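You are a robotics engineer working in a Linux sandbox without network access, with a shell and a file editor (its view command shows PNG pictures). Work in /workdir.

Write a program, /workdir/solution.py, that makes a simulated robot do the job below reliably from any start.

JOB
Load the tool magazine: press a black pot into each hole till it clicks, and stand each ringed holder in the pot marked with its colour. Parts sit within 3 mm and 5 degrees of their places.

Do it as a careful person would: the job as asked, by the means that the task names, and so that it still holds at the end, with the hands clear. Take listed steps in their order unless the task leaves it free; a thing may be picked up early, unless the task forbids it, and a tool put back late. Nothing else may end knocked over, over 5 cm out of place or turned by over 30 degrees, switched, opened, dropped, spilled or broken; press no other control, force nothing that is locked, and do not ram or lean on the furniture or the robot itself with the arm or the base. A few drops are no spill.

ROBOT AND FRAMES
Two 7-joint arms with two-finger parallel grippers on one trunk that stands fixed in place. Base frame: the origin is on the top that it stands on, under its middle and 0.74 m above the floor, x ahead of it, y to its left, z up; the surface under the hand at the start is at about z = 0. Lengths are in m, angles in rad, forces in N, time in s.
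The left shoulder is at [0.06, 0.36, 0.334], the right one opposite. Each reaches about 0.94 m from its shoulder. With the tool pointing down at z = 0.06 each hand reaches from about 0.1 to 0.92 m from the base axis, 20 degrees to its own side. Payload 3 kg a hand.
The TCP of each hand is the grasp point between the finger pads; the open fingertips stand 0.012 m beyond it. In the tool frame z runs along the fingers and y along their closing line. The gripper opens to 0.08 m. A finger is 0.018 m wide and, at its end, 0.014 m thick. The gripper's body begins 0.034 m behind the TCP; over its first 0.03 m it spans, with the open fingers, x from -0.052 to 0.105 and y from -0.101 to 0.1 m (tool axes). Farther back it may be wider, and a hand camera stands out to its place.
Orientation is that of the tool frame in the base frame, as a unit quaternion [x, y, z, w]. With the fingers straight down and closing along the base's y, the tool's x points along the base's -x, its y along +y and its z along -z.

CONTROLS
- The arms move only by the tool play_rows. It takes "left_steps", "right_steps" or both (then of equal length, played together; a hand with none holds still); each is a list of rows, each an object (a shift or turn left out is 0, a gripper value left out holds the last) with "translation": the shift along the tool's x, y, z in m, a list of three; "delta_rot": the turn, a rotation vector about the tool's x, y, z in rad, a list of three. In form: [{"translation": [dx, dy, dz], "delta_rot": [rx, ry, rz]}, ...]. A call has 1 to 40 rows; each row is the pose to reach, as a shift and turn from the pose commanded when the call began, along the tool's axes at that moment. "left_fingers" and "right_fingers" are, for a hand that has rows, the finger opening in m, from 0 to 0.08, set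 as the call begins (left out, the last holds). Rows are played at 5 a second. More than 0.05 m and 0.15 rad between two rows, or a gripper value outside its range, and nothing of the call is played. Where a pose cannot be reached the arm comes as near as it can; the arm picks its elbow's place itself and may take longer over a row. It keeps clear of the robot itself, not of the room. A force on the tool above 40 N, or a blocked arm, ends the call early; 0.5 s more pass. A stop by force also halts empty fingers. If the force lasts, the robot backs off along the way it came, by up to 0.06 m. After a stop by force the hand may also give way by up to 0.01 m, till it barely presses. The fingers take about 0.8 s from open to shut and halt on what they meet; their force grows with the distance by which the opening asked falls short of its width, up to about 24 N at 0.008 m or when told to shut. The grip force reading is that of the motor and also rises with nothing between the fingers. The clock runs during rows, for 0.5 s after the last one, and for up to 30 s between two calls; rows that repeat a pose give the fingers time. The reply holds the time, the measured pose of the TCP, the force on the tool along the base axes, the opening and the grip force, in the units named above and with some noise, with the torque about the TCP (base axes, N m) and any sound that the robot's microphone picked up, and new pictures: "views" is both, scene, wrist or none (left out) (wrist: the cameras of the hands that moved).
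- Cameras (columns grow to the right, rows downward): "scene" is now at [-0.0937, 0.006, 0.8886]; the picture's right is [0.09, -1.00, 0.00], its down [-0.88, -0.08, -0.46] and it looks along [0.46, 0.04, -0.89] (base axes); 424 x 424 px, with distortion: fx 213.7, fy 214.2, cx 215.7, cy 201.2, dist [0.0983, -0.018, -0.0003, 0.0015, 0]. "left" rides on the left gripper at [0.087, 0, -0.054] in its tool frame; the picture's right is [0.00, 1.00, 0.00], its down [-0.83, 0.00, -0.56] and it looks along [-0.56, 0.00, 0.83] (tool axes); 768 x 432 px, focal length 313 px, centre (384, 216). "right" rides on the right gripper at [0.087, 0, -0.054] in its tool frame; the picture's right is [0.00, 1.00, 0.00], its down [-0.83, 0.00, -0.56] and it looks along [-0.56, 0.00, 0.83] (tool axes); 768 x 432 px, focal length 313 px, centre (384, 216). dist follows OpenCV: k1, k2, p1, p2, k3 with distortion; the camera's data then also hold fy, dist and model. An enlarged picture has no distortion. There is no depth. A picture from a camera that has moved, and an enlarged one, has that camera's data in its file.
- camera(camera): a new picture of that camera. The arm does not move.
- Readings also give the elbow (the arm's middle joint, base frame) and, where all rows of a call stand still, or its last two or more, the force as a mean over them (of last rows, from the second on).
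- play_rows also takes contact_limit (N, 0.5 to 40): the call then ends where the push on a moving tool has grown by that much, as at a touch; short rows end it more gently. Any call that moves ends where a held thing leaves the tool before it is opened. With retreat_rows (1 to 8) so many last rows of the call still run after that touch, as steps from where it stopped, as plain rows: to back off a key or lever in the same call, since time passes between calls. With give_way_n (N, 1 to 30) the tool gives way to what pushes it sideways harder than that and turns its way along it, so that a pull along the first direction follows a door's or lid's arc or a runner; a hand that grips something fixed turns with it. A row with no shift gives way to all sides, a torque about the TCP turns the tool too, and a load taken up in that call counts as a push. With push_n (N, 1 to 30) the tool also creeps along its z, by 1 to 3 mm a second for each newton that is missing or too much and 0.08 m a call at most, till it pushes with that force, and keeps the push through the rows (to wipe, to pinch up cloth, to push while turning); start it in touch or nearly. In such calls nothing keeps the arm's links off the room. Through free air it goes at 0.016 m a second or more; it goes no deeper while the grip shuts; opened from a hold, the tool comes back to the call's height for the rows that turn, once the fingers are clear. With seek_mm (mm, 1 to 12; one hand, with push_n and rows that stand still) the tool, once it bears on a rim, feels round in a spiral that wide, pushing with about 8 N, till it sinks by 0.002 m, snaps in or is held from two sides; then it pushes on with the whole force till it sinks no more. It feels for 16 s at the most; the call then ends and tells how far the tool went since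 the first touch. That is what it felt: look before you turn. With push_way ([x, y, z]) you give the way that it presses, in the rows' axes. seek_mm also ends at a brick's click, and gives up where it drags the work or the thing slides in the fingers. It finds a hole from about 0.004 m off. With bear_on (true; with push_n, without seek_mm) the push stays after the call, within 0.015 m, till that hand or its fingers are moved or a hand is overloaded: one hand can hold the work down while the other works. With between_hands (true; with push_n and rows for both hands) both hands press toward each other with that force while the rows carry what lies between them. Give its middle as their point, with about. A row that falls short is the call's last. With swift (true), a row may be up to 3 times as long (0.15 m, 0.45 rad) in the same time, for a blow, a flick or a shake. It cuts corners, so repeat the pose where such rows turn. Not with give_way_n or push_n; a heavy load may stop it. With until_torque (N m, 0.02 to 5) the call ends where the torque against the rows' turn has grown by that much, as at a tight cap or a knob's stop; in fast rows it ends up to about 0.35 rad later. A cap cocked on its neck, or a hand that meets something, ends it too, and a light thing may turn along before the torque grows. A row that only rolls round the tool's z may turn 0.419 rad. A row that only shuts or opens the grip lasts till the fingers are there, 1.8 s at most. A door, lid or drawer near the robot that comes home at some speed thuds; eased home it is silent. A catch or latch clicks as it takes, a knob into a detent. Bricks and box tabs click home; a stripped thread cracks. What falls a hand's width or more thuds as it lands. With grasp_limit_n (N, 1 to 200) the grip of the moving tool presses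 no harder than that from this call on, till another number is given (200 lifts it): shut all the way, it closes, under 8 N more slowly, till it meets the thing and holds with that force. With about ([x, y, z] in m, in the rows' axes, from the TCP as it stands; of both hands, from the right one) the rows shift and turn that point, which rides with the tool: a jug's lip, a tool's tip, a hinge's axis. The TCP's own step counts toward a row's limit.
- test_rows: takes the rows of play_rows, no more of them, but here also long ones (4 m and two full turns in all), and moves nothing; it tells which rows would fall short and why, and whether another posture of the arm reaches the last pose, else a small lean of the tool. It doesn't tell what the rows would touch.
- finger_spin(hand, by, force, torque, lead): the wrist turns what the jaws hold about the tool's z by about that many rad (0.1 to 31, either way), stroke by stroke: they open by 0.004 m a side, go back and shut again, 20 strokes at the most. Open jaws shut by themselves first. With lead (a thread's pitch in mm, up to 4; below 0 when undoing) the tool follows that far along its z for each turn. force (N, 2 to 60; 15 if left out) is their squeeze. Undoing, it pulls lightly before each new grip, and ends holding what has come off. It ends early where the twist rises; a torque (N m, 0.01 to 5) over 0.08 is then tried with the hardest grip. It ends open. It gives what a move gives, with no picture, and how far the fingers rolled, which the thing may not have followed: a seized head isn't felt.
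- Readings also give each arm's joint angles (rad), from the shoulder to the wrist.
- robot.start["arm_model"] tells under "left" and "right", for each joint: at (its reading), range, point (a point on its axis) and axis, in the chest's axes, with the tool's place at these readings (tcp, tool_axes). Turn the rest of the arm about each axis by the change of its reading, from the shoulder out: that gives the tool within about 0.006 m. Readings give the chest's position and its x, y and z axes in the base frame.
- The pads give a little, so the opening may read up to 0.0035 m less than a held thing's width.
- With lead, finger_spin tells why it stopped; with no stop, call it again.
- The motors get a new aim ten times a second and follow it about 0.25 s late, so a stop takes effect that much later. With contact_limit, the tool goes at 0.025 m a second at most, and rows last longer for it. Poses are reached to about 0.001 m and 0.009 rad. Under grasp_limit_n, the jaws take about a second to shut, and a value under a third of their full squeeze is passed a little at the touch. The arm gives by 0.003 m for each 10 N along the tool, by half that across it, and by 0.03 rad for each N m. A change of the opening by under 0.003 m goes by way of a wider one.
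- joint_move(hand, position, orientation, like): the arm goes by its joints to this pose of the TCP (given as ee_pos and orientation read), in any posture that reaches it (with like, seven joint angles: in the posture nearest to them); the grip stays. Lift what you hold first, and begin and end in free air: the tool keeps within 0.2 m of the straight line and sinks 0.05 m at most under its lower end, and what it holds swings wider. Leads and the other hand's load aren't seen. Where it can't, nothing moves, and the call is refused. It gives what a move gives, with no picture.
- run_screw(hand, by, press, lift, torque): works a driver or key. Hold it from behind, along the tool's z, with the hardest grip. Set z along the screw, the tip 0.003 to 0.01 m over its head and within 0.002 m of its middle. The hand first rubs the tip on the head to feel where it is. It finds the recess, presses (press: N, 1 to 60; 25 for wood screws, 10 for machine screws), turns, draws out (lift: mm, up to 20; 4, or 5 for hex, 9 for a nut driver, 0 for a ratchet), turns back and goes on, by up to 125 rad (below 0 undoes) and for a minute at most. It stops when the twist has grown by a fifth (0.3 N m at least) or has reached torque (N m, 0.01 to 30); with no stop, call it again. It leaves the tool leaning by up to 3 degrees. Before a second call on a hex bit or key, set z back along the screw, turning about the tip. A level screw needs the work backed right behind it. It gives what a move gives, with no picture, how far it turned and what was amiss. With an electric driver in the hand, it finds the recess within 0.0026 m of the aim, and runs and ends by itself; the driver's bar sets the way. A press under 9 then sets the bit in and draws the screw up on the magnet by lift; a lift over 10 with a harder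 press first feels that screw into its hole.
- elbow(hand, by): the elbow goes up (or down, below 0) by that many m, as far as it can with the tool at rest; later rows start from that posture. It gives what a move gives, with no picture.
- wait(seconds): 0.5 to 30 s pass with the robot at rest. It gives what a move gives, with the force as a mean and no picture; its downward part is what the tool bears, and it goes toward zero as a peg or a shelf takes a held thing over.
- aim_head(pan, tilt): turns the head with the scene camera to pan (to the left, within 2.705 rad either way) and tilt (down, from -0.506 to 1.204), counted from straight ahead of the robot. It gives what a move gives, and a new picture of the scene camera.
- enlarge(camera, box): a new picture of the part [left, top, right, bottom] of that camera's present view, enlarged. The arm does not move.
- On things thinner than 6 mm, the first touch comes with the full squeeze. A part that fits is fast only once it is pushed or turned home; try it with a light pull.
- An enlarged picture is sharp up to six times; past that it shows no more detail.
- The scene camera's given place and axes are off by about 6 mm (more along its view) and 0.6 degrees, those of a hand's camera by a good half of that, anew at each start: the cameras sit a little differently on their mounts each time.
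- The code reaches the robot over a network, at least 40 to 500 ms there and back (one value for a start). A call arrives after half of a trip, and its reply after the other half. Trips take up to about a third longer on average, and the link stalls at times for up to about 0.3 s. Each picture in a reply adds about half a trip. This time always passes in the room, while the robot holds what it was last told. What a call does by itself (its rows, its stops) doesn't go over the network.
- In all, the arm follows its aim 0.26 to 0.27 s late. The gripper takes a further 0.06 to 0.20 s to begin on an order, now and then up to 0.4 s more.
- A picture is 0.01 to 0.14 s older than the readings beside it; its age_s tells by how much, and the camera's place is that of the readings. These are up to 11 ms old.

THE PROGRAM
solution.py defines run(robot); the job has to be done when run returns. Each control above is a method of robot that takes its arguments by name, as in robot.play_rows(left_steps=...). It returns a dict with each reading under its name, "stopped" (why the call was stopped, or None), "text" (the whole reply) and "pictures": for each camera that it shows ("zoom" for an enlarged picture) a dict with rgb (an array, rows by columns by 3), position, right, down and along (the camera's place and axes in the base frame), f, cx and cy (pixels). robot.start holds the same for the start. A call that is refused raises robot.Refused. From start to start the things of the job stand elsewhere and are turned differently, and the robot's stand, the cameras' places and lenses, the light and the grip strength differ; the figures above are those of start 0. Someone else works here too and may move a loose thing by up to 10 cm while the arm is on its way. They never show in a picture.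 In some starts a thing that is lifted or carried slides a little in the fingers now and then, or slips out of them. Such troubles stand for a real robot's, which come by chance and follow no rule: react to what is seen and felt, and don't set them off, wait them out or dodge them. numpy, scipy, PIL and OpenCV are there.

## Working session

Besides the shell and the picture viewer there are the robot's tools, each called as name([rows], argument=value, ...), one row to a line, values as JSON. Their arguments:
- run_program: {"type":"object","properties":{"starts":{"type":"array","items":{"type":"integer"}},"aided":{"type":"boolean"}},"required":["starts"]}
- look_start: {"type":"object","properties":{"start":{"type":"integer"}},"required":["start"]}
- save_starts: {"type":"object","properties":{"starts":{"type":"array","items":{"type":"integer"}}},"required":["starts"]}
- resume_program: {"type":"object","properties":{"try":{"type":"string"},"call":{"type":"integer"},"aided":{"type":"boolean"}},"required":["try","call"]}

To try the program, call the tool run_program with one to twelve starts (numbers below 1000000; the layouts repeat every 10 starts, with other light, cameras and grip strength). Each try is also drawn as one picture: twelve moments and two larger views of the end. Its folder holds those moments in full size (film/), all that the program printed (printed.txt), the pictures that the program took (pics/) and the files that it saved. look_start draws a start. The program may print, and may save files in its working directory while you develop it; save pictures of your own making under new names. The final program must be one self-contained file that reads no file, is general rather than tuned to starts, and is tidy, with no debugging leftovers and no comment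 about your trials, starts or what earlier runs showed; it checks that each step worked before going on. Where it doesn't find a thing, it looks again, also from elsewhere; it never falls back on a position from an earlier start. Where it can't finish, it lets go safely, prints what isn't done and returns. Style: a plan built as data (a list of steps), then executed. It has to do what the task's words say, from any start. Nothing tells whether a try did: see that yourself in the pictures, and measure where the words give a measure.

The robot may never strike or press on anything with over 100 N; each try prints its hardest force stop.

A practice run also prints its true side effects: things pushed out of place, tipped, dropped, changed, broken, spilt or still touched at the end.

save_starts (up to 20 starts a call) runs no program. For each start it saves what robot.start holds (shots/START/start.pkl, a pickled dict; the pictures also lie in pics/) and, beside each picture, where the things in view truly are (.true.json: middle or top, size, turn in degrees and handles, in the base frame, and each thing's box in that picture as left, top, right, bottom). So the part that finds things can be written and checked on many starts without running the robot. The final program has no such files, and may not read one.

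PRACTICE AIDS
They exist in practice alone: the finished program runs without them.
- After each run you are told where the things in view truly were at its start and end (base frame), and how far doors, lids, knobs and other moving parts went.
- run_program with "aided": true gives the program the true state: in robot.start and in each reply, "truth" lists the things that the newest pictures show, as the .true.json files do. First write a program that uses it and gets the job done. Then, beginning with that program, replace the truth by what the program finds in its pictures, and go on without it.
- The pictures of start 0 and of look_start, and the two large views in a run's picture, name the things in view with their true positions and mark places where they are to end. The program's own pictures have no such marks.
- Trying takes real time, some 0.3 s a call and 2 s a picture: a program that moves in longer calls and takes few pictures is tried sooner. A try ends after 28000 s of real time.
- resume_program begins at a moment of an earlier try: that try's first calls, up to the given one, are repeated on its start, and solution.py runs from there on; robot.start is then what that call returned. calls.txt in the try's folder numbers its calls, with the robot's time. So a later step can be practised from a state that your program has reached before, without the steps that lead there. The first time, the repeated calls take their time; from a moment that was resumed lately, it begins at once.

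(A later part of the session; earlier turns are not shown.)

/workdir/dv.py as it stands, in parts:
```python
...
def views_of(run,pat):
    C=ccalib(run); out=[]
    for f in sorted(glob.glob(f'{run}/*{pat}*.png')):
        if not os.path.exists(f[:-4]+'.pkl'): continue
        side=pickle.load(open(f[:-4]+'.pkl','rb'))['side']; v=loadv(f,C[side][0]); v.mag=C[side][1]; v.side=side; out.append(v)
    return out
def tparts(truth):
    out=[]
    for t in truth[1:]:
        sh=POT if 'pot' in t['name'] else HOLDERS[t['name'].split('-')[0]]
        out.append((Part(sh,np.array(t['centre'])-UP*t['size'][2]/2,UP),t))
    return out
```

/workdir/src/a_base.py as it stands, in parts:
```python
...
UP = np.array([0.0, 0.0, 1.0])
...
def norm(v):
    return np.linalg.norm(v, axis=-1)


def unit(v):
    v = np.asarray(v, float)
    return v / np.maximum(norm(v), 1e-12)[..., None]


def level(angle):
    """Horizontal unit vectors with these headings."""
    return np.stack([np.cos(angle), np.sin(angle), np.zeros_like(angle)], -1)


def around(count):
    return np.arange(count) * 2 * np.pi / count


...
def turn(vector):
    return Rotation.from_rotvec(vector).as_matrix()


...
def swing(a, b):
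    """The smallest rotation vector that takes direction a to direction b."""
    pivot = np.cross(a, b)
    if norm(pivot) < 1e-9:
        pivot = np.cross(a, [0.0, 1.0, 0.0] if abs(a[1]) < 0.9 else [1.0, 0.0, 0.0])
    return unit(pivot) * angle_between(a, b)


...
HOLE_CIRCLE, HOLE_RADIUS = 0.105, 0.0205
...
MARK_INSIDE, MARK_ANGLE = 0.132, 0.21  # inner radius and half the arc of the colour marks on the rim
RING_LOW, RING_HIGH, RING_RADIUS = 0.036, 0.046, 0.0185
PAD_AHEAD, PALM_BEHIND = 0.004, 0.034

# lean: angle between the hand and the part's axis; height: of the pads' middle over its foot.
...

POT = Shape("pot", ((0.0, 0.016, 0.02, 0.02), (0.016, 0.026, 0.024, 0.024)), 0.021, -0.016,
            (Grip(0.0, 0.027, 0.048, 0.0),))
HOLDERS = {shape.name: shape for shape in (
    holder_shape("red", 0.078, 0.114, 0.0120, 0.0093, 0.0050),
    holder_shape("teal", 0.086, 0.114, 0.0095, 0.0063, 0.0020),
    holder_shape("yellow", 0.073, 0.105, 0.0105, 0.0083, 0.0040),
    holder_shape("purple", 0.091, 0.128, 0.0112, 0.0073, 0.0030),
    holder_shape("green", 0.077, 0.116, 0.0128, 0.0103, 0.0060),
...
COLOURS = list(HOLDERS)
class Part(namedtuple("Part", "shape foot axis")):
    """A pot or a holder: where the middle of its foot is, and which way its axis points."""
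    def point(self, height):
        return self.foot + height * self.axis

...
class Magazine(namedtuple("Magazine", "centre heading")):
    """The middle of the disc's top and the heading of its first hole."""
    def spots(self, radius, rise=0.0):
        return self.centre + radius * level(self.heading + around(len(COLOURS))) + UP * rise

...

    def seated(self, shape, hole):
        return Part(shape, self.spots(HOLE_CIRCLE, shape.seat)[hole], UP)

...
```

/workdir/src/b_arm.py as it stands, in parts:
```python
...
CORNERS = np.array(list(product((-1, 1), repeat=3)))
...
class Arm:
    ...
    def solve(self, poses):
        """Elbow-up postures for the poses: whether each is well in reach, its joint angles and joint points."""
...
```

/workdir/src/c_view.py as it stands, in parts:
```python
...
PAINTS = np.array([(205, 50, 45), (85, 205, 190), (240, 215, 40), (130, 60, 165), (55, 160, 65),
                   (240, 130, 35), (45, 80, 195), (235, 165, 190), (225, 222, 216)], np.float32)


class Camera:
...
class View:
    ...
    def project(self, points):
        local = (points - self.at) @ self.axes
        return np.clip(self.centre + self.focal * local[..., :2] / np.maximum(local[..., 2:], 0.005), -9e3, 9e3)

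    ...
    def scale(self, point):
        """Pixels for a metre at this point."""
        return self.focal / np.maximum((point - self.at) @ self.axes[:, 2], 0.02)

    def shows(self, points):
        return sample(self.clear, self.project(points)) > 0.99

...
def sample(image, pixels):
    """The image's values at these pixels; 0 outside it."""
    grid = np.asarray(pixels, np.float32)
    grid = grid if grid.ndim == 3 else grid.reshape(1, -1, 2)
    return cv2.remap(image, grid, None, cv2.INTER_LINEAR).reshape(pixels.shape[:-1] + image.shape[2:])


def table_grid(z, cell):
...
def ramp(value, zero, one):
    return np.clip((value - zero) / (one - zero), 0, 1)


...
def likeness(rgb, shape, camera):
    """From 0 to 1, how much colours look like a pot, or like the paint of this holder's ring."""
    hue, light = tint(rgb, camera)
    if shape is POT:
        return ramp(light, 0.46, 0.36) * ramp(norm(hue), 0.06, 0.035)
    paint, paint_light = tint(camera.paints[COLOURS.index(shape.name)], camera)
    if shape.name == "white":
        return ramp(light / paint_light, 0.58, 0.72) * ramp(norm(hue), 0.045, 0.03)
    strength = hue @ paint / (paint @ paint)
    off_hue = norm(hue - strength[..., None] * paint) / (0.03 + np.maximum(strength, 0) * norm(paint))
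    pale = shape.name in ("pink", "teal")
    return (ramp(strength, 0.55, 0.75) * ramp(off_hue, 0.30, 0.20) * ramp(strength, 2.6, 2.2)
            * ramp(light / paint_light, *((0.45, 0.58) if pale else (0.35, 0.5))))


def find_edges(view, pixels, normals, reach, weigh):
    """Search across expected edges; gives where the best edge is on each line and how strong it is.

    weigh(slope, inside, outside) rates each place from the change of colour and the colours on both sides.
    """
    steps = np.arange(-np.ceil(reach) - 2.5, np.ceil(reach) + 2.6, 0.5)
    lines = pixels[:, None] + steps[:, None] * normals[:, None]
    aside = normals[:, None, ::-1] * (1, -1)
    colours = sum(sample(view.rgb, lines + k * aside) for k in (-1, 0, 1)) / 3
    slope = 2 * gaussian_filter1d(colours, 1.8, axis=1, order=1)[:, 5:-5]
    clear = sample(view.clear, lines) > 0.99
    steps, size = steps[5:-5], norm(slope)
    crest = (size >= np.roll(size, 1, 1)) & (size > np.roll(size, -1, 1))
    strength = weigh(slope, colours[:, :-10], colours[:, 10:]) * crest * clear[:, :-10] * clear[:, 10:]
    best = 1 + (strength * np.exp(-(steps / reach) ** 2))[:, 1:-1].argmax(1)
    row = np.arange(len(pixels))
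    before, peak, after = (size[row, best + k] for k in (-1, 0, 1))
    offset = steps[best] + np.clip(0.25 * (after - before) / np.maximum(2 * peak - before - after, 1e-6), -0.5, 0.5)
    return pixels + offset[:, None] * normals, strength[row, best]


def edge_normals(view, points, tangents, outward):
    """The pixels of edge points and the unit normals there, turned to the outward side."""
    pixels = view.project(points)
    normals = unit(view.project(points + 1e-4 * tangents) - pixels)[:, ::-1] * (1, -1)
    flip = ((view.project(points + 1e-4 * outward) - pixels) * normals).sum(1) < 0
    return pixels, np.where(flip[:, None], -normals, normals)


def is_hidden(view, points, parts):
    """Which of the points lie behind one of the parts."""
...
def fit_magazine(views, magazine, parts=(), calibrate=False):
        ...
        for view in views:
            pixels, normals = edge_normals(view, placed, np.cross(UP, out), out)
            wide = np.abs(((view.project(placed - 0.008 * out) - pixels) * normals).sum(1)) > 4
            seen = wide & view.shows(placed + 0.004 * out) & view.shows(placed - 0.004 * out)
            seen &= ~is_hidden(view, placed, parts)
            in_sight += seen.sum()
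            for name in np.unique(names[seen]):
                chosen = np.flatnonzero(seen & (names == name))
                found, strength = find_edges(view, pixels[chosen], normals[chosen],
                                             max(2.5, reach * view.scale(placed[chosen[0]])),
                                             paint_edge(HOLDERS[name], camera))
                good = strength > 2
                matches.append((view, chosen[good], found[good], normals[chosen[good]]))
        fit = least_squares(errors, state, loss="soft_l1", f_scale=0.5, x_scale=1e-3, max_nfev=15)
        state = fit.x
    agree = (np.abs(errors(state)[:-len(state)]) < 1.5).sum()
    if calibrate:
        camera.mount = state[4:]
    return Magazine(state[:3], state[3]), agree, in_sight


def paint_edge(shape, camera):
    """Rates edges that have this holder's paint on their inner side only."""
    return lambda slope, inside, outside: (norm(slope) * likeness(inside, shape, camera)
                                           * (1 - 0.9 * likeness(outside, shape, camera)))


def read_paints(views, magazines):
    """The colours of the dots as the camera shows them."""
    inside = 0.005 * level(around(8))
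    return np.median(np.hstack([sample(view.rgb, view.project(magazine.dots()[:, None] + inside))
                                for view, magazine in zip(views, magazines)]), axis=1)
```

```bash
cd /workdir && python3 - <<'E'
s=open('/workdir/src/c_view.py').read()
i=s.index('def read_paints')
s=s[:i]+'''def read_paints(views, magazines):
    """The colours of the dots as the camera shows them; white, which may be overexposed, is got from the disc."""
    def colours(spots):
        inside = 0.005 * level(around(8))
        return np.median(np.hstack([sample(view.rgb, view.project(spots(magazine)[:, None] + inside))
                                    for view, magazine in zip(views, magazines)]), axis=1)

    paints = colours(Magazine.dots)
    white = np.median(colours(Magazine.webs), axis=0) / DISC_GREY
    paints[-1] = white * min(1.0, 255 / white.max())
    return paints

'''
s=s.replace("(225, 222, 216)], np.float32)\n","(225, 222, 216)], np.float32)\nDISC_GREY = np.array([0.347, 0.353, 0.372])  # against white\n")
s=s.replace("return ramp(light, 0.46, 0.36) * ramp(norm(hue), 0.06, 0.035)","return ramp(light, 0.9, 0.2) * ramp(norm(hue), 0.06, 0.035)")
open('/workdir/src/c_view.py','w').write(s)
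s=open('/workdir/src/a_base.py').read()
s=s.replace('''    def seated(self''','''    def webs(self):
        """The spots of bare disc between the holes."""
        return self._replace(heading=self.heading + np.pi / len(COLOURS)).spots(HOLE_CIRCLE)

    def seated(self''')
s=s.replace("RING_LOW, RING_HIGH, RING_RADIUS = 0.036, 0.046, 0.0185\n","RING_LOW, RING_HIGH, RING_RADIUS = 0.036, 0.046, 0.0185\nPOT_TOP, BORE_RADIUS = 0.026, 0.016\n")
s=s.replace("(0.016, 0.026, 0.024, 0.024)","(0.016, POT_TOP, 0.024, 0.024)")
open('/workdir/src/a_base.py','w').write(s)
E
rm runs/*/calib.pk
cat > src/d_parts.py <<'E'

# ---------------------------------------------------------------------------- finding pots and holders

PAINT, BORE, NOSE, STEEL = range(4)  # kinds of edges
EDGE_WEIGHTS = np.array([1.0, 1.0, 0.7, 0.25])
RING = 2  # which section of a holder is painted

# fit: share of each kind of edge that is where it should be; seen: number of edge points in sight.
Sighting = namedtuple("Sighting", "part fit seen")


def crossed_by(section, eye, points):
    """In a part's frame: whether the lines of sight to the points cross a section, and whether before them."""
    low, high, first, last = section
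    rays = points - eye + 1e-9
    span = np.sort((np.array([low, high]) - eye[2]) / rays[:, 2:], 1)
    share = np.clip(-(rays[:, :2] @ eye[:2]) / (rays[:, :2] ** 2).sum(1), *span.T)
    nearest = eye + share[:, None] * rays
    return norm(nearest[:, :2]) < np.interp(nearest[:, 2], (low, high), (first, last)) + 0.0008, share < 0.998


def outline(part, view):
    """Points on the part's visible edges, in its own frame, with their tangents, outward sides and kinds."""
    eye = (view.at - part.foot) @ turn(swing(UP, part.axis))
    facing, away = np.arctan2(eye[1], eye[0]), norm(eye[:2]) + 1e-6
    spokes, edges = level(facing + around(24)), []
    kinds = (PAINT, PAINT) if part.shape is POT else (STEEL, STEEL, PAINT, NOSE, NOSE)
    for index, (low, high, first, last) in enumerate(part.shape.sections):
        taper = (last - first) / (high - low)
        graze = (first + taper * (eye[2] - low)) / away
        front = np.cos(around(24)) > graze
        points, tangents = [], []
        for height, radius, face_seen in ((low, first, eye[2] < low), (high, last, eye[2] > high)):
            rim = spokes[front != face_seen][::1 if radius > 0.013 else 3]
            if radius > 0.013 or height == high:
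                points.append(radius * rim + UP * height)
                tangents.append(np.cross(UP, rim) * (1 if (height == high) == face_seen else -1))
        for sign in (-1, 1) if abs(graze) < 1 else ():
            spoke = level(facing + sign * np.arccos(graze))
            rise = np.arange(0.002, high - low - 0.001, 0.003)[:, None]
            points.append((first + taper * rise) * spoke + UP * (low + rise))
            tangents.append(np.tile(sign * (UP + taper * spoke), (len(rise), 1)))
        points, tangents = np.vstack(points), np.vstack(tangents)
        free = np.ones(len(points), bool)
        for other, section in enumerate(part.shape.sections):
            if other != index:
                crossed, before = crossed_by(section, eye, points)
                free &= ~(crossed & (before | (kinds[other] == kinds[index])))
        edges.append((points[free], tangents[free], np.full(free.sum(), kinds[index])))
    if part.shape is POT and eye[2] - POT_TOP > 0.3 * away:
        edges.append((BORE_RADIUS * spokes + UP * POT_TOP, np.cross(spokes, UP), np.full(24, BORE)))
    return [np.concatenate(column) for column in zip(*edges)]


def edge_rating(kind, shape, camera):
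    """Rates how much a place looks like this kind of edge of the shape; a clear one is above 1."""
    def contrast(slope, inside, outside):
        return norm(slope) / (1.5 + 0.02 * (inside.mean(-1) + outside.mean(-1)))

    def dark_inside(slope, inside, outside):
        return contrast(slope, inside, outside) * np.where(slope.sum(-1) > 0, 1, 0.4)

    def pot(slope, inside, outside):
        return dark_inside(slope, inside, outside) * ramp(likeness(inside, POT, camera), -0.1, 0.3)

    def bore(slope, inside, outside):
        return contrast(slope, inside, outside) * (slope.sum(-1) < 0) * ramp(likeness(inside, POT, camera), 0, 0.2)

    def ring(slope, inside, outside):
        return paint_edge(shape, camera)(slope, inside, outside) / 3

    return (pot if shape is POT else ring, bore, dark_inside, contrast)[kind]


def match_outline(part, view, reach, others=()):
    """Find the part's edges in a picture: their points, kinds, normals, found pixels and strengths."""
    local, tangents, kinds = outline(part, view)
    axes = turn(swing(UP, part.axis))
    points = part.foot + local @ axes.T
    seen = view.shows(points) & ~is_hidden(view, points, others)
    local, points, tangents, kinds = local[seen], points[seen], tangents[seen] @ axes.T, kinds[seen]
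    pixels, normals = edge_normals(view, points, tangents, np.cross(tangents, unit(view.at - points)))
    strengths = np.zeros(len(points))
    for kind in np.unique(kinds):
        rows = kinds == kind
        pixels[rows], strengths[rows] = find_edges(view, pixels[rows], normals[rows],
                                                   max(2.0, reach * view.scale(part.middle)),
                                                   edge_rating(kind, part.shape, view.camera))
    return local, kinds, normals, pixels, strengths


def fit_part(views, guess, reach=0.005, tilt_doubt=0.05, others=()):
    """Fit a part to its edges in the pictures, starting from a guess that is good to about reach."""
    shape, frame = guess.shape, turn(swing(UP, guess.axis))
    views = [view for view in views if view.shows(guess.middle + 0.012 * CORNERS).any()]
    doubt = np.array([reach] * 3 + [tilt_doubt] * 2)
    state, fits, seen = np.zeros(5), np.zeros(4), np.zeros(4)

    def placed(state):
        axis = frame @ unit(np.r_[state[3:], 1])
        return Part(shape, guess.middle + state[:3] - shape.middle * axis, axis)

    def misses(state):
        part = placed(state)
        axes = turn(swing(matched.axis, part.axis)) @ turn(swing(UP, matched.axis))
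        return [((view.project(part.foot + local @ axes.T) - pixels) * normals).sum(1)
                for view, (local, _, normals, pixels, _) in zip(views, matches)]

    for width in (reach, reach / 2, 0.0015) if views else ():
        matched = placed(state)
        matches = [match_outline(matched, view, width, others) for view in views]
        trust = np.concatenate([EDGE_WEIGHTS[kinds] * ramp(strengths, 0.5, 2) for _, kinds, _, _, strengths in matches])
        scales = np.concatenate([np.full(len(match[0]), view.scale(guess.middle)) for view, match in zip(views, matches)])
        noise = 0.5 + 0.0003 * scales
        start, miss = state, np.concatenate(misses(state))
        slope = np.stack([np.concatenate(misses(state + 1e-5 * e)) - miss for e in np.eye(5)], 1) / 1e-5
        for spread in np.geomspace(noise + width * scales, 1.5 * noise, 8):
            weights = trust / noise ** 2 / (1 + ((miss + slope @ (state - start)) / spread) ** 2) ** 2 / 4
            state = start - np.linalg.solve(slope.T * weights @ slope + np.diag(doubt ** -2.0),
                                            slope.T @ (weights * miss) + start / doubt ** 2)
    if views:
        kinds, strengths = (np.concatenate([match[k] for match in matches]) for k in (1, 4))
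        good = (np.abs(miss + slope @ (state - start)) < 1.3 * noise) * ramp(strengths, 0.5, 1.5)
        seen = np.bincount(kinds, minlength=4)
        fits = np.bincount(kinds, good, minlength=4) / (seen + 2)
    return Sighting(placed(state), fits, seen)

E
python3 - <<'E'
s=open('/workdir/src/c_view.py').read()
s=s.replace('''    grid = np.asarray(pixels, np.float32)
    grid = grid if grid.ndim == 3 else grid.reshape(1, -1, 2)
''','''    grid = np.asarray(pixels, np.float32)
    if not grid.size:
        return np.zeros(pixels.shape[:-1] + image.shape[2:], np.float32)
    grid = grid if grid.ndim == 3 else grid.reshape(1, -1, 2)
''')
open('/workdir/src/c_view.py','w').write(s)
E
cat >> dv.py <<'E'
def draw(v,part,size=200,reach=0.0015,txt=''):
    c=v.project(part.point(0.013 if part.shape is POT else 0.055)); r=v.scale(part.middle)*(0.04 if part.shape is POT else 0.07); k=size/(2*r)
    im=cv2.warpAffine(v.rgb[...,::-1].astype(np.uint8),np.array([[k,0,size/2-k*c[0]],[0,k,size/2-k*c[1]]]),(size,size),flags=cv2.INTER_CUBIC)
    if part.shape is POT: im=(255*(im/255.)**0.6).astype(np.uint8)
    local,kinds,normals,pix,st=match_outline(part,v,reach)
    P=v.project(part.foot+local@turn(swing(UP,part.axis)).T)
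    for p,n,q,s in zip(P,normals,pix,st):
        a=(p-c)*k+size/2; ok=s>1 and abs((p-q)@n)<1.3*(.5+.0003*v.scale(part.middle))
        cv2.line(im,tuple(np.round(a).astype(int)),tuple(np.round(a+3*n).astype(int)),(0,255,0) if ok else (0,0,255),1)
    cv2.putText(im,txt,(2,12),0,0.4,(0,255,255),1)
    return im
def sheet(ims,cols,f='v/m1.png'):
    ims=ims+[ims[0]*0]*(-len(ims)%cols); cv2.imwrite(f,np.vstack([np.hstack(ims[i:i+cols]) for i in range(0,len(ims),cols)]))
E
cat > t3.py <<'E'
from dv import *
rng=np.random.default_rng(0); E={}; ims=[]
t0=time.time()
for run in sorted(glob.glob('runs/008*')):
    for v in views_of(run,'_*_'):
        _,kind,name=v.name.split('_'); T=[(p,t) for p,t in tparts(v.d['truth']) if p.shape.name==name]
        p,t=min(T,key=lambda x:norm((x[0].foot-v.d['pose'][0])[:2]))
        g=Part(p.shape,p.foot+rng.normal(size=3)*.002,UP)
        s=fit_part([v],g); q=s.part
        e=(q.point(t['size'][2]/2)-t['centre'])*1000; ray=unit(p.middle-v.at)
        tl=np.degrees(q.axis@v.d['pose'][1][:,1]),np.degrees(q.axis@np.cross(v.d['pose'][1][:,1],UP))
        E.setdefault((name=='pot',kind),[]).append(np.r_[e@ray,e@v.axes[:,0],e@np.cross(ray,v.axes[:,0]),tl,t['tilt'],s.fit])
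        if run[-1]=='1' and (name in('red','white','purple') or int(v.name[:3])<63): ims.append(draw(v,q,300,txt=v.name+str(s.fit.round(2))))
print(time.time()-t0)
for k in E: a=np.array(E[k]); print(k,len(a),'\n  ',a.mean(0).round(2),'\n  ',a.std(0).round(2),a.min(0)[6:].round(2))
sheet(ims,5)
E
python3 t3.py
```

```text
12.594594240188599
(True, 'over') 20 
   [ 0.97  0.33  0.09  0.1  -0.52  0.    0.9   0.86  0.    0.  ] 
   [1.31 0.54 0.97 0.17 0.21 0.   0.04 0.07 0.   0.  ] [0.82 0.69 0.   0.  ]
(True, 'near') 20 
   [ 1.6   0.53  0.14 -0.16 -0.5   0.    0.8   0.69  0.    0.  ] 
   [2.55 1.4  1.26 0.35 0.74 0.   0.16 0.14 0.   0.  ] [0.18 0.27 0.   0.  ]
(True, 'hand') 20 
   [ 5.18  0.44  0.62  0.09 -1.55  0.    0.76  0.66  0.    0.  ] 
   [1.11 0.49 0.73 0.23 0.15 0.   0.08 0.08 0.   0.  ] [0.61 0.54 0.   0.  ]
(True, 'hole') 19 
   [ 1.76  0.58  0.06  0.06 -1.89  0.    0.53  0.63  0.    0.  ] 
   [5.12 0.62 1.18 0.48 1.44 0.   0.09 0.1  0.   0.  ] [0.37 0.42 0.   0.  ]
(True, 'after') 19 
   [ 0.45  0.46 -0.02  0.2   0.25  0.    0.71  0.77  0.    0.  ] 
   [0.97 0.62 0.96 0.2  0.29 0.   0.07 0.1  0.   0.  ] [0.6  0.62 0.   0.  ]
(False, 'over') 16 
   [ 1.26  0.18  0.03  0.03 -0.5   0.    0.83  0.    0.8   0.69] 
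   [1.68 0.41 0.8  0.45 0.77 0.   0.12 0.   0.14 0.14] [0.45 0.   0.31 0.44]
(False, 'near') 16 
   [ 0.45 -0.25  0.26  0.23 -0.43  0.    0.71  0.    0.65  0.55] 
   [2.22 1.68 1.4  0.4  0.7  0.   0.21 0.   0.28 0.22] [0.08 0.   0.   0.  ]
(False, 'hand') 16 
   [0.21 0.84 0.56 0.61 0.33 0.5  0.61 0.   0.63 0.62] 
   [1.36 1.4  0.83 1.65 0.55 0.61 0.25 0.   0.18 0.21] [0.09 0.   0.2  0.2 ]
(False, 'hole') 16 
   [-0.03  0.18  0.77 -0.25  0.15  0.44  0.7   0.    0.71  0.55] 
   [1.06 0.43 1.06 0.72 1.21 0.61 0.18 0.   0.09 0.34] [0.32 0.   0.52 0.  ]
(False, 'after') 16 
   [ 0.42  0.09  0.07 -0.07 -0.44  0.    0.82  0.    0.72  0.69] 
   [1.9  0.73 0.73 1.58 1.04 0.   0.08 0.   0.17 0.1 ] [0.63 0.   0.35 0.5 ]
```

View /workdir/v/m1.png

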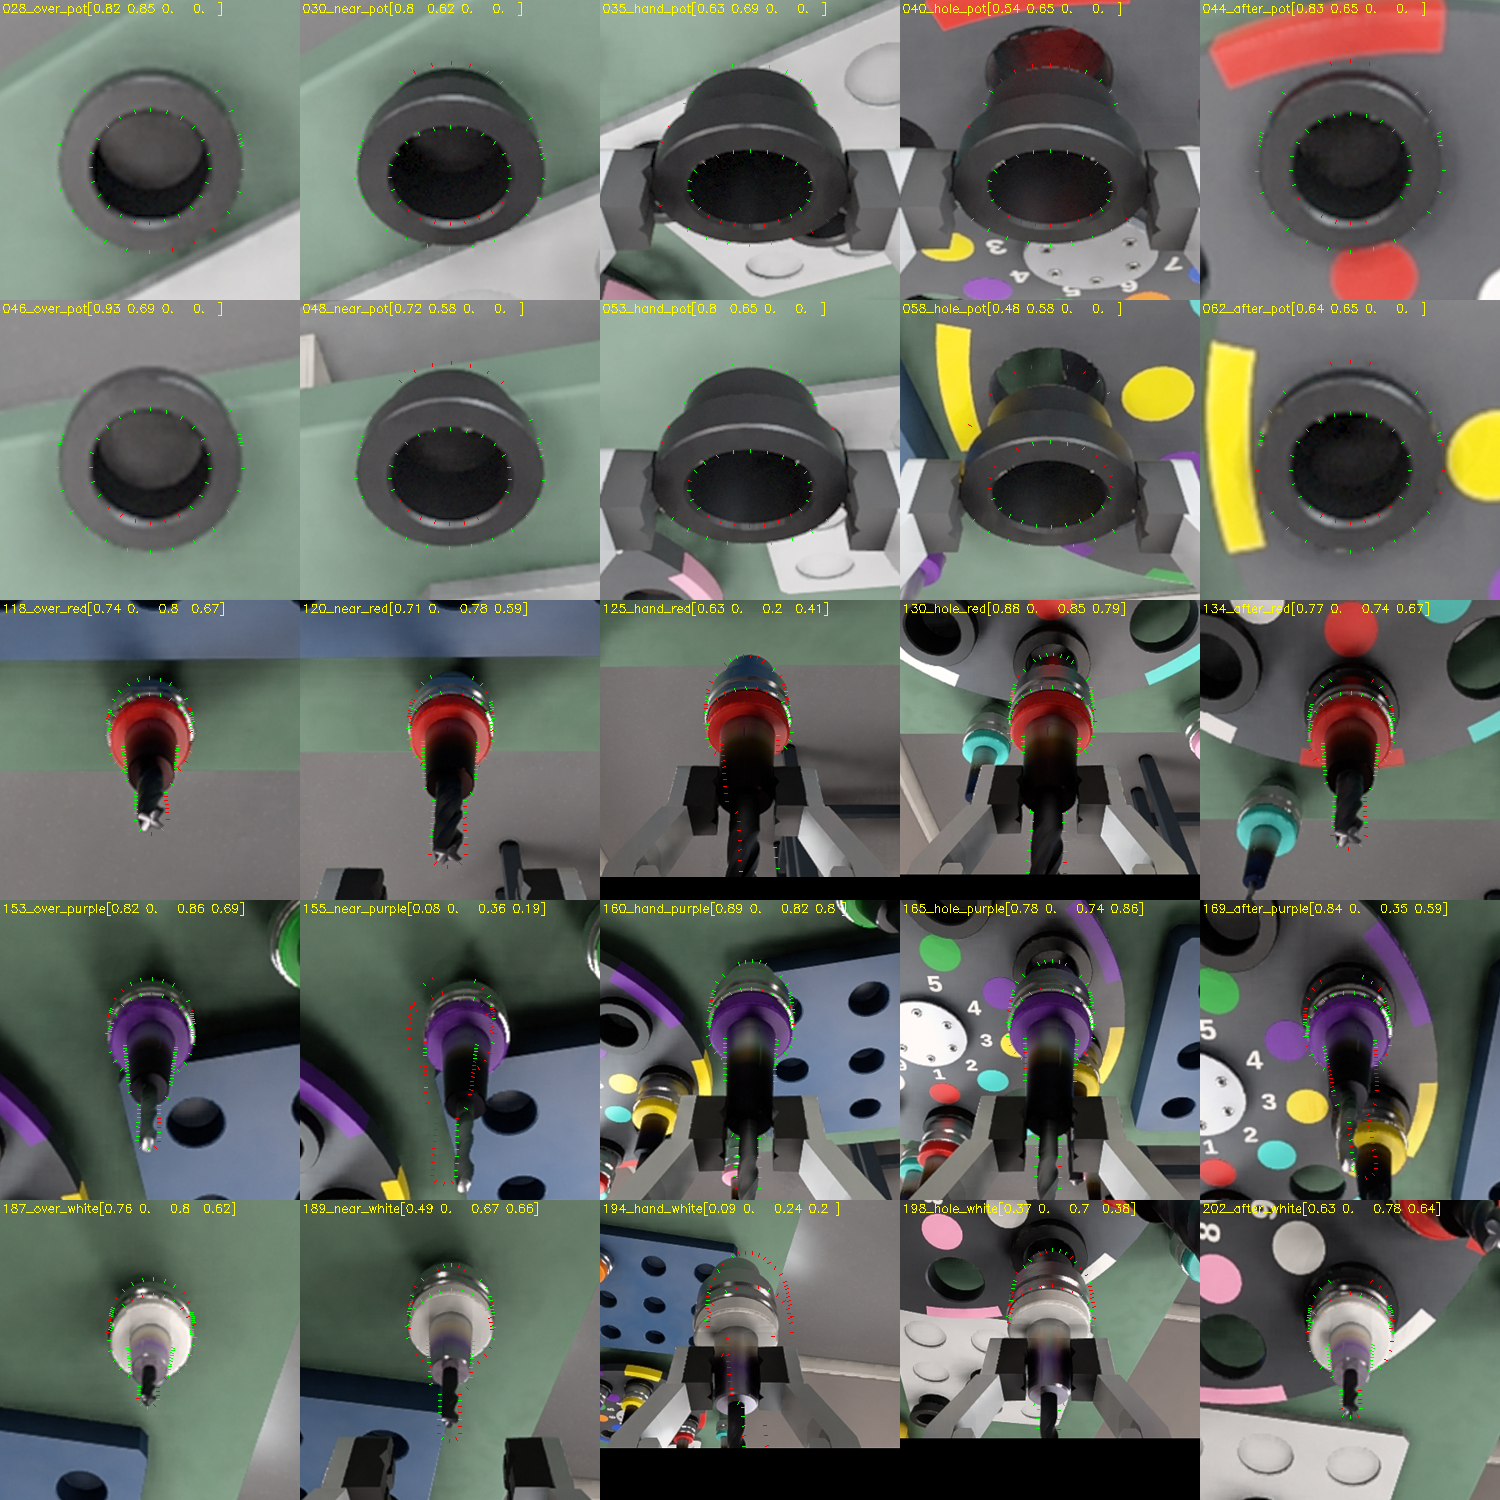

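```bash
cd /workdir && python3 - <<'E'
s=open('/workdir/src/c_view.py').read()
i,j=s.index('def find_edges'),s.index('def edge_normals')
s=s[:i]+'''class Scan:
    """The edges on short lines across a picture: for each half pixel, where exactly one is and how strong.

    rating(slope, inside, outside) rates a place from the change of colour and the colours on both sides.
    """

    def __init__(self, view, pixels, normals, reach, rating):
        steps = np.arange(-np.ceil(reach) - 2.5, np.ceil(reach) + 2.6, 0.5)
        lines = pixels[:, None] + steps[:, None] * normals[:, None]
        aside = normals[:, None, ::-1] * (1, -1)
        colours = sum(sample(view.rgb, lines + k * aside) for k in (-1, 0, 1)) / 3
        slope = 2 * gaussian_filter1d(colours, 1.8, axis=1, order=1)
        clear, size = sample(view.clear, lines) > 0.99, norm(slope)
        before, here, after = size[:, 4:-6], size[:, 5:-5], size[:, 6:-4]
        crest = (here >= before) & (here > after) & clear[:, :-10] & clear[:, 10:]
        self.strengths = crest * rating(slope[:, 5:-5], colours[:, :-10], colours[:, 10:])
        self.offsets = steps[5:-5] + crest * 0.25 * (after - before) / np.maximum(2 * here - before - after, 1e-6)

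    def nearest(self, expected, within):
        """On each line, the offset and strength of the best edge near an expected offset."""
        best = (self.strengths * np.exp(-((self.offsets - np.c_[expected]) / within) ** 2)).argmax(1)
        return self.offsets[np.arange(len(best)), best], self.strengths[np.arange(len(best)), best]

    def support(self, expected, within):
        """For rows of expected offsets, how well each is backed by an edge, from 0 to 1."""
        clearness = ramp(self.strengths, 0.4, 2.5).astype(np.float32)
        spread = cv2.blur(cv2.dilate(clearness, np.ones((1, 2 * round(2 * within) + 1))), (2 * round(within) + 1, 1))
        columns = np.round(2 * expected).astype(int) + spread.shape[1] // 2 + 1
        return np.pad(spread, ((0, 0), (1, 1)))[np.arange(len(spread)), np.clip(columns, 0, spread.shape[1] + 1)]


'''+s[j:]
s=s.replace('''                found, strength = find_edges(view, pixels[chosen], normals[chosen],
                                             max(2.5, reach * view.scale(placed[chosen[0]])),
                                             paint_edge(HOLDERS[name], camera))
                good = strength > 2
''','''                width = max(2.5, reach * view.scale(placed[chosen[0]]))
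                scan = Scan(view, pixels[chosen], normals[chosen], width, paint_edge(HOLDERS[name], camera))
                offsets, strengths = scan.nearest(0, width)
                found, good = pixels[chosen] + offsets[:, None] * normals[chosen], strengths > 0.7
''')
s=s.replace('''(norm(slope) * likeness(inside, shape, camera)
''','''(norm(slope) / 3 * likeness(inside, shape, camera)
''')
open('/workdir/src/c_view.py','w').write(s)
s=open('/workdir/src/d_parts.py').read()
i=s.index('    def ring(slope')
s=s[:i]+'''    return (pot if shape is POT else paint_edge(shape, camera), bore, dark_inside, contrast)[kind]


def nudged(part, state):
    """The part with its middle shifted by the first three numbers and its axis tilted by the last two."""
    axis = turn(swing(UP, part.axis)) @ unit(np.r_[state[3:], 1])
    return Part(part.shape, part.middle + state[:3] - part.shape.middle * axis, axis)


def scan_outline(part, view, doubt, others):
    """Scan across the part's edges; yields each kind with its scan, its shift for a nudge and the picture's scale."""
    local, tangents, kinds = outline(part, view)
    axes = turn(swing(UP, part.axis))
    points = part.foot + local @ axes.T
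    seen = view.shows(points) & ~is_hidden(view, points, others)
    tangents = tangents @ axes.T
    pixels, normals = edge_normals(view, points, tangents, np.cross(tangents, unit(view.at - points)))
    motions = [*np.eye(3), np.cross(axes[:, 1], points - part.middle), np.cross(-axes[:, 0], points - part.middle)]
    slope = np.stack([((view.project(points + 1e-5 * motion) - pixels) * normals).sum(1) for motion in motions], 1) / 1e-5
    for kind in np.unique(kinds[seen]):
        rows = seen & (kinds == kind)
        reach = min(2 + 1.5 * norm(slope[rows] * doubt).max(), 60)
        scan = Scan(view, pixels[rows], normals[rows], reach, edge_rating(kind, part.shape, view.camera))
        yield kind, scan, slope[rows], view.scale(part.middle)


def fit_part(views, guess, reach=0.005, tilt_doubt=0.04, others=()):
    """Fit a part to its edges in the pictures, from a guess that is good to about reach and tilt_doubt."""
    views = [view for view in views if view.shows(guess.middle + 0.012 * CORNERS).any()]
    doubt = np.r_[np.broadcast_to(reach, 3), tilt_doubt, tilt_doubt]
    scans = [scan for view in views for scan in scan_outline(guess, view, doubt, others)]
    fits, seen = np.zeros(4), np.zeros(4)
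    if not scans:
        return Sighting(guess, fits, seen)
    random, best = np.random.default_rng(0), np.zeros((1, 5))
    for share in (0.8, 0.4, 0.2, 0.1):
        states = best[np.arange(500) % len(best)] + share * doubt * random.normal(size=(500, 5))
        slack = share * (0.25 * doubt[:3].max() + 0.008 * tilt_doubt)
        score = sum(EDGE_WEIGHTS[kind] * scan.support(states @ slope.T, 0.5 + slack * scale).sum(1)
                    for kind, scan, slope, scale in scans)
        best = states[np.argsort(((states / doubt) ** 2).sum(1) - score)[:12]]
    part, centre = nudged(guess, best[0]), best[0]
    scans = [scan for view in views for scan in scan_outline(part, view, doubt / 4, others)]
    state = np.zeros(5)
    for _ in range(6):
        matrix, vector = np.diag(doubt ** -2.0), -centre / doubt ** 2
        fits, seen = np.zeros(4), np.zeros(4)
        for kind, scan, slope, scale in scans:
            noise = 0.6 + 0.0004 * scale
            offsets, strengths = scan.nearest(slope @ state, 1.5 * noise)
            miss, clearness = (offsets - slope @ state) / noise, ramp(strengths, 0.5, 1.5)
            weights = EDGE_WEIGHTS[kind] * clearness / (noise * (1.5 + miss ** 2)) ** 2
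            matrix, vector = matrix + slope.T * weights @ slope, vector + slope.T @ (weights * offsets)
            fits[kind] += clearness[np.abs(miss) < 1].sum()
            seen[kind] += len(miss)
        state = np.linalg.solve(matrix, vector)
    return Sighting(nudged(part, state), fits / (seen + 2), seen)

'''
s=s.replace("BORE_RADIUS * spokes + UP * POT_TOP","BORE_RADIUS * spokes + UP * (POT_TOP - 0.001)")
s=s.replace('''            if radius > 0.013 or height == high:
                points.append(radius * rim + UP * height)
''','''            if radius > 0.013 or height == high:
                chamfer = 0.0013 if height == 0 else 0.0003
                points.append((radius - chamfer) * rim + UP * height)
''')
open('/workdir/src/d_parts.py','w').write(s)
s=open('/workdir/dv.py').read()
i,j=s.index("    local,kinds,normals,pix,st=match"),s.index("    cv2.putText(im,txt")
s=s[:i]+'''    local,tg,kinds=outline(part,v); P=v.project(part.foot+local@turn(swing(UP,part.axis)).T)
    for p,kd in zip(P,kinds):
        a=(p-c)*k+size/2; cv2.circle(im,tuple(np.round(a).astype(int)),1,[(0,255,0),(255,255,0),(0,0,255),(255,0,255)][kd],-1)
'''+s[j:]
open('/workdir/dv.py','w').write(s)
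E
sed -i 's/POT_TOP, BORE_RADIUS = 0.026, 0.016/POT_TOP, BORE_RADIUS = 0.026, 0.0157/' src/a_base.py; python3 t3.py
```

```text
3.2072181701660156
(True, 'over') 20 
   [-1.18  0.3   0.22  0.13 -0.41  0.    0.9   0.92  0.    0.  ] 
   [1.48 0.53 0.95 0.12 0.18 0.   0.04 0.01 0.   0.  ] [0.81 0.89 0.   0.  ]
(True, 'near') 20 
   [ 0.42  0.35  0.4  -0.19  0.3   0.    0.88  0.87  0.    0.  ] 
   [0.94 0.64 0.87 0.29 0.26 0.   0.04 0.03 0.   0.  ] [0.78 0.84 0.   0.  ]
(True, 'hand') 20 
   [1.35 0.46 0.7  0.08 0.43 0.   0.81 0.92 0.   0.  ] 
   [0.9  0.43 0.74 0.17 0.1  0.   0.05 0.01 0.   0.  ] [0.72 0.88 0.   0.  ]
(True, 'hole') 19 
   [1.55 0.54 0.82 0.06 0.29 0.   0.69 0.91 0.   0.  ] 
   [1.01 0.53 0.76 0.16 0.18 0.   0.09 0.02 0.   0.  ] [0.55 0.88 0.   0.  ]
(True, 'after') 19 
   [-1.5   0.46  0.08  0.14  0.33  0.    0.75  0.91  0.    0.  ] 
   [0.91 0.65 0.92 0.15 0.27 0.   0.09 0.02 0.   0.  ] [0.63 0.88 0.   0.  ]
(False, 'over') 16 
   [ 0.01  0.2   0.08 -0.01 -0.23  0.    0.8   0.    0.81  0.63] 
   [2.   0.37 0.88 0.38 0.53 0.   0.09 0.   0.06 0.18] [0.58 0.   0.7  0.22]
(False, 'near') 16 
   [-1.19  0.19  0.29 -0.01 -0.04  0.    0.78  0.    0.75  0.39] 
   [2.28 0.49 0.65 0.26 0.46 0.   0.13 0.   0.21 0.29] [0.41 0.   0.   0.  ]
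(False, 'hand') 16 
   [-0.75  0.31  0.58  0.2   0.42  0.5   0.64  0.    0.71  0.43] 
   [0.96 0.47 0.74 0.97 0.51 0.61 0.25 0.   0.1  0.33] [0.05 0.   0.39 0.  ]
(False, 'hole') 16 
   [-0.59  0.16  0.61 -0.15  0.29  0.44  0.71  0.    0.72  0.39] 
   [1.24 0.43 1.12 0.73 0.34 0.61 0.16 0.   0.07 0.32] [0.37 0.   0.56 0.  ]
(False, 'after') 16 
   [-0.42  0.13  0.03  0.17 -0.06  0.    0.79  0.    0.79  0.62] 
   [2.46 0.46 0.64 0.25 0.47 0.   0.09 0.   0.09 0.21] [0.63 0.   0.6  0.  ]
```

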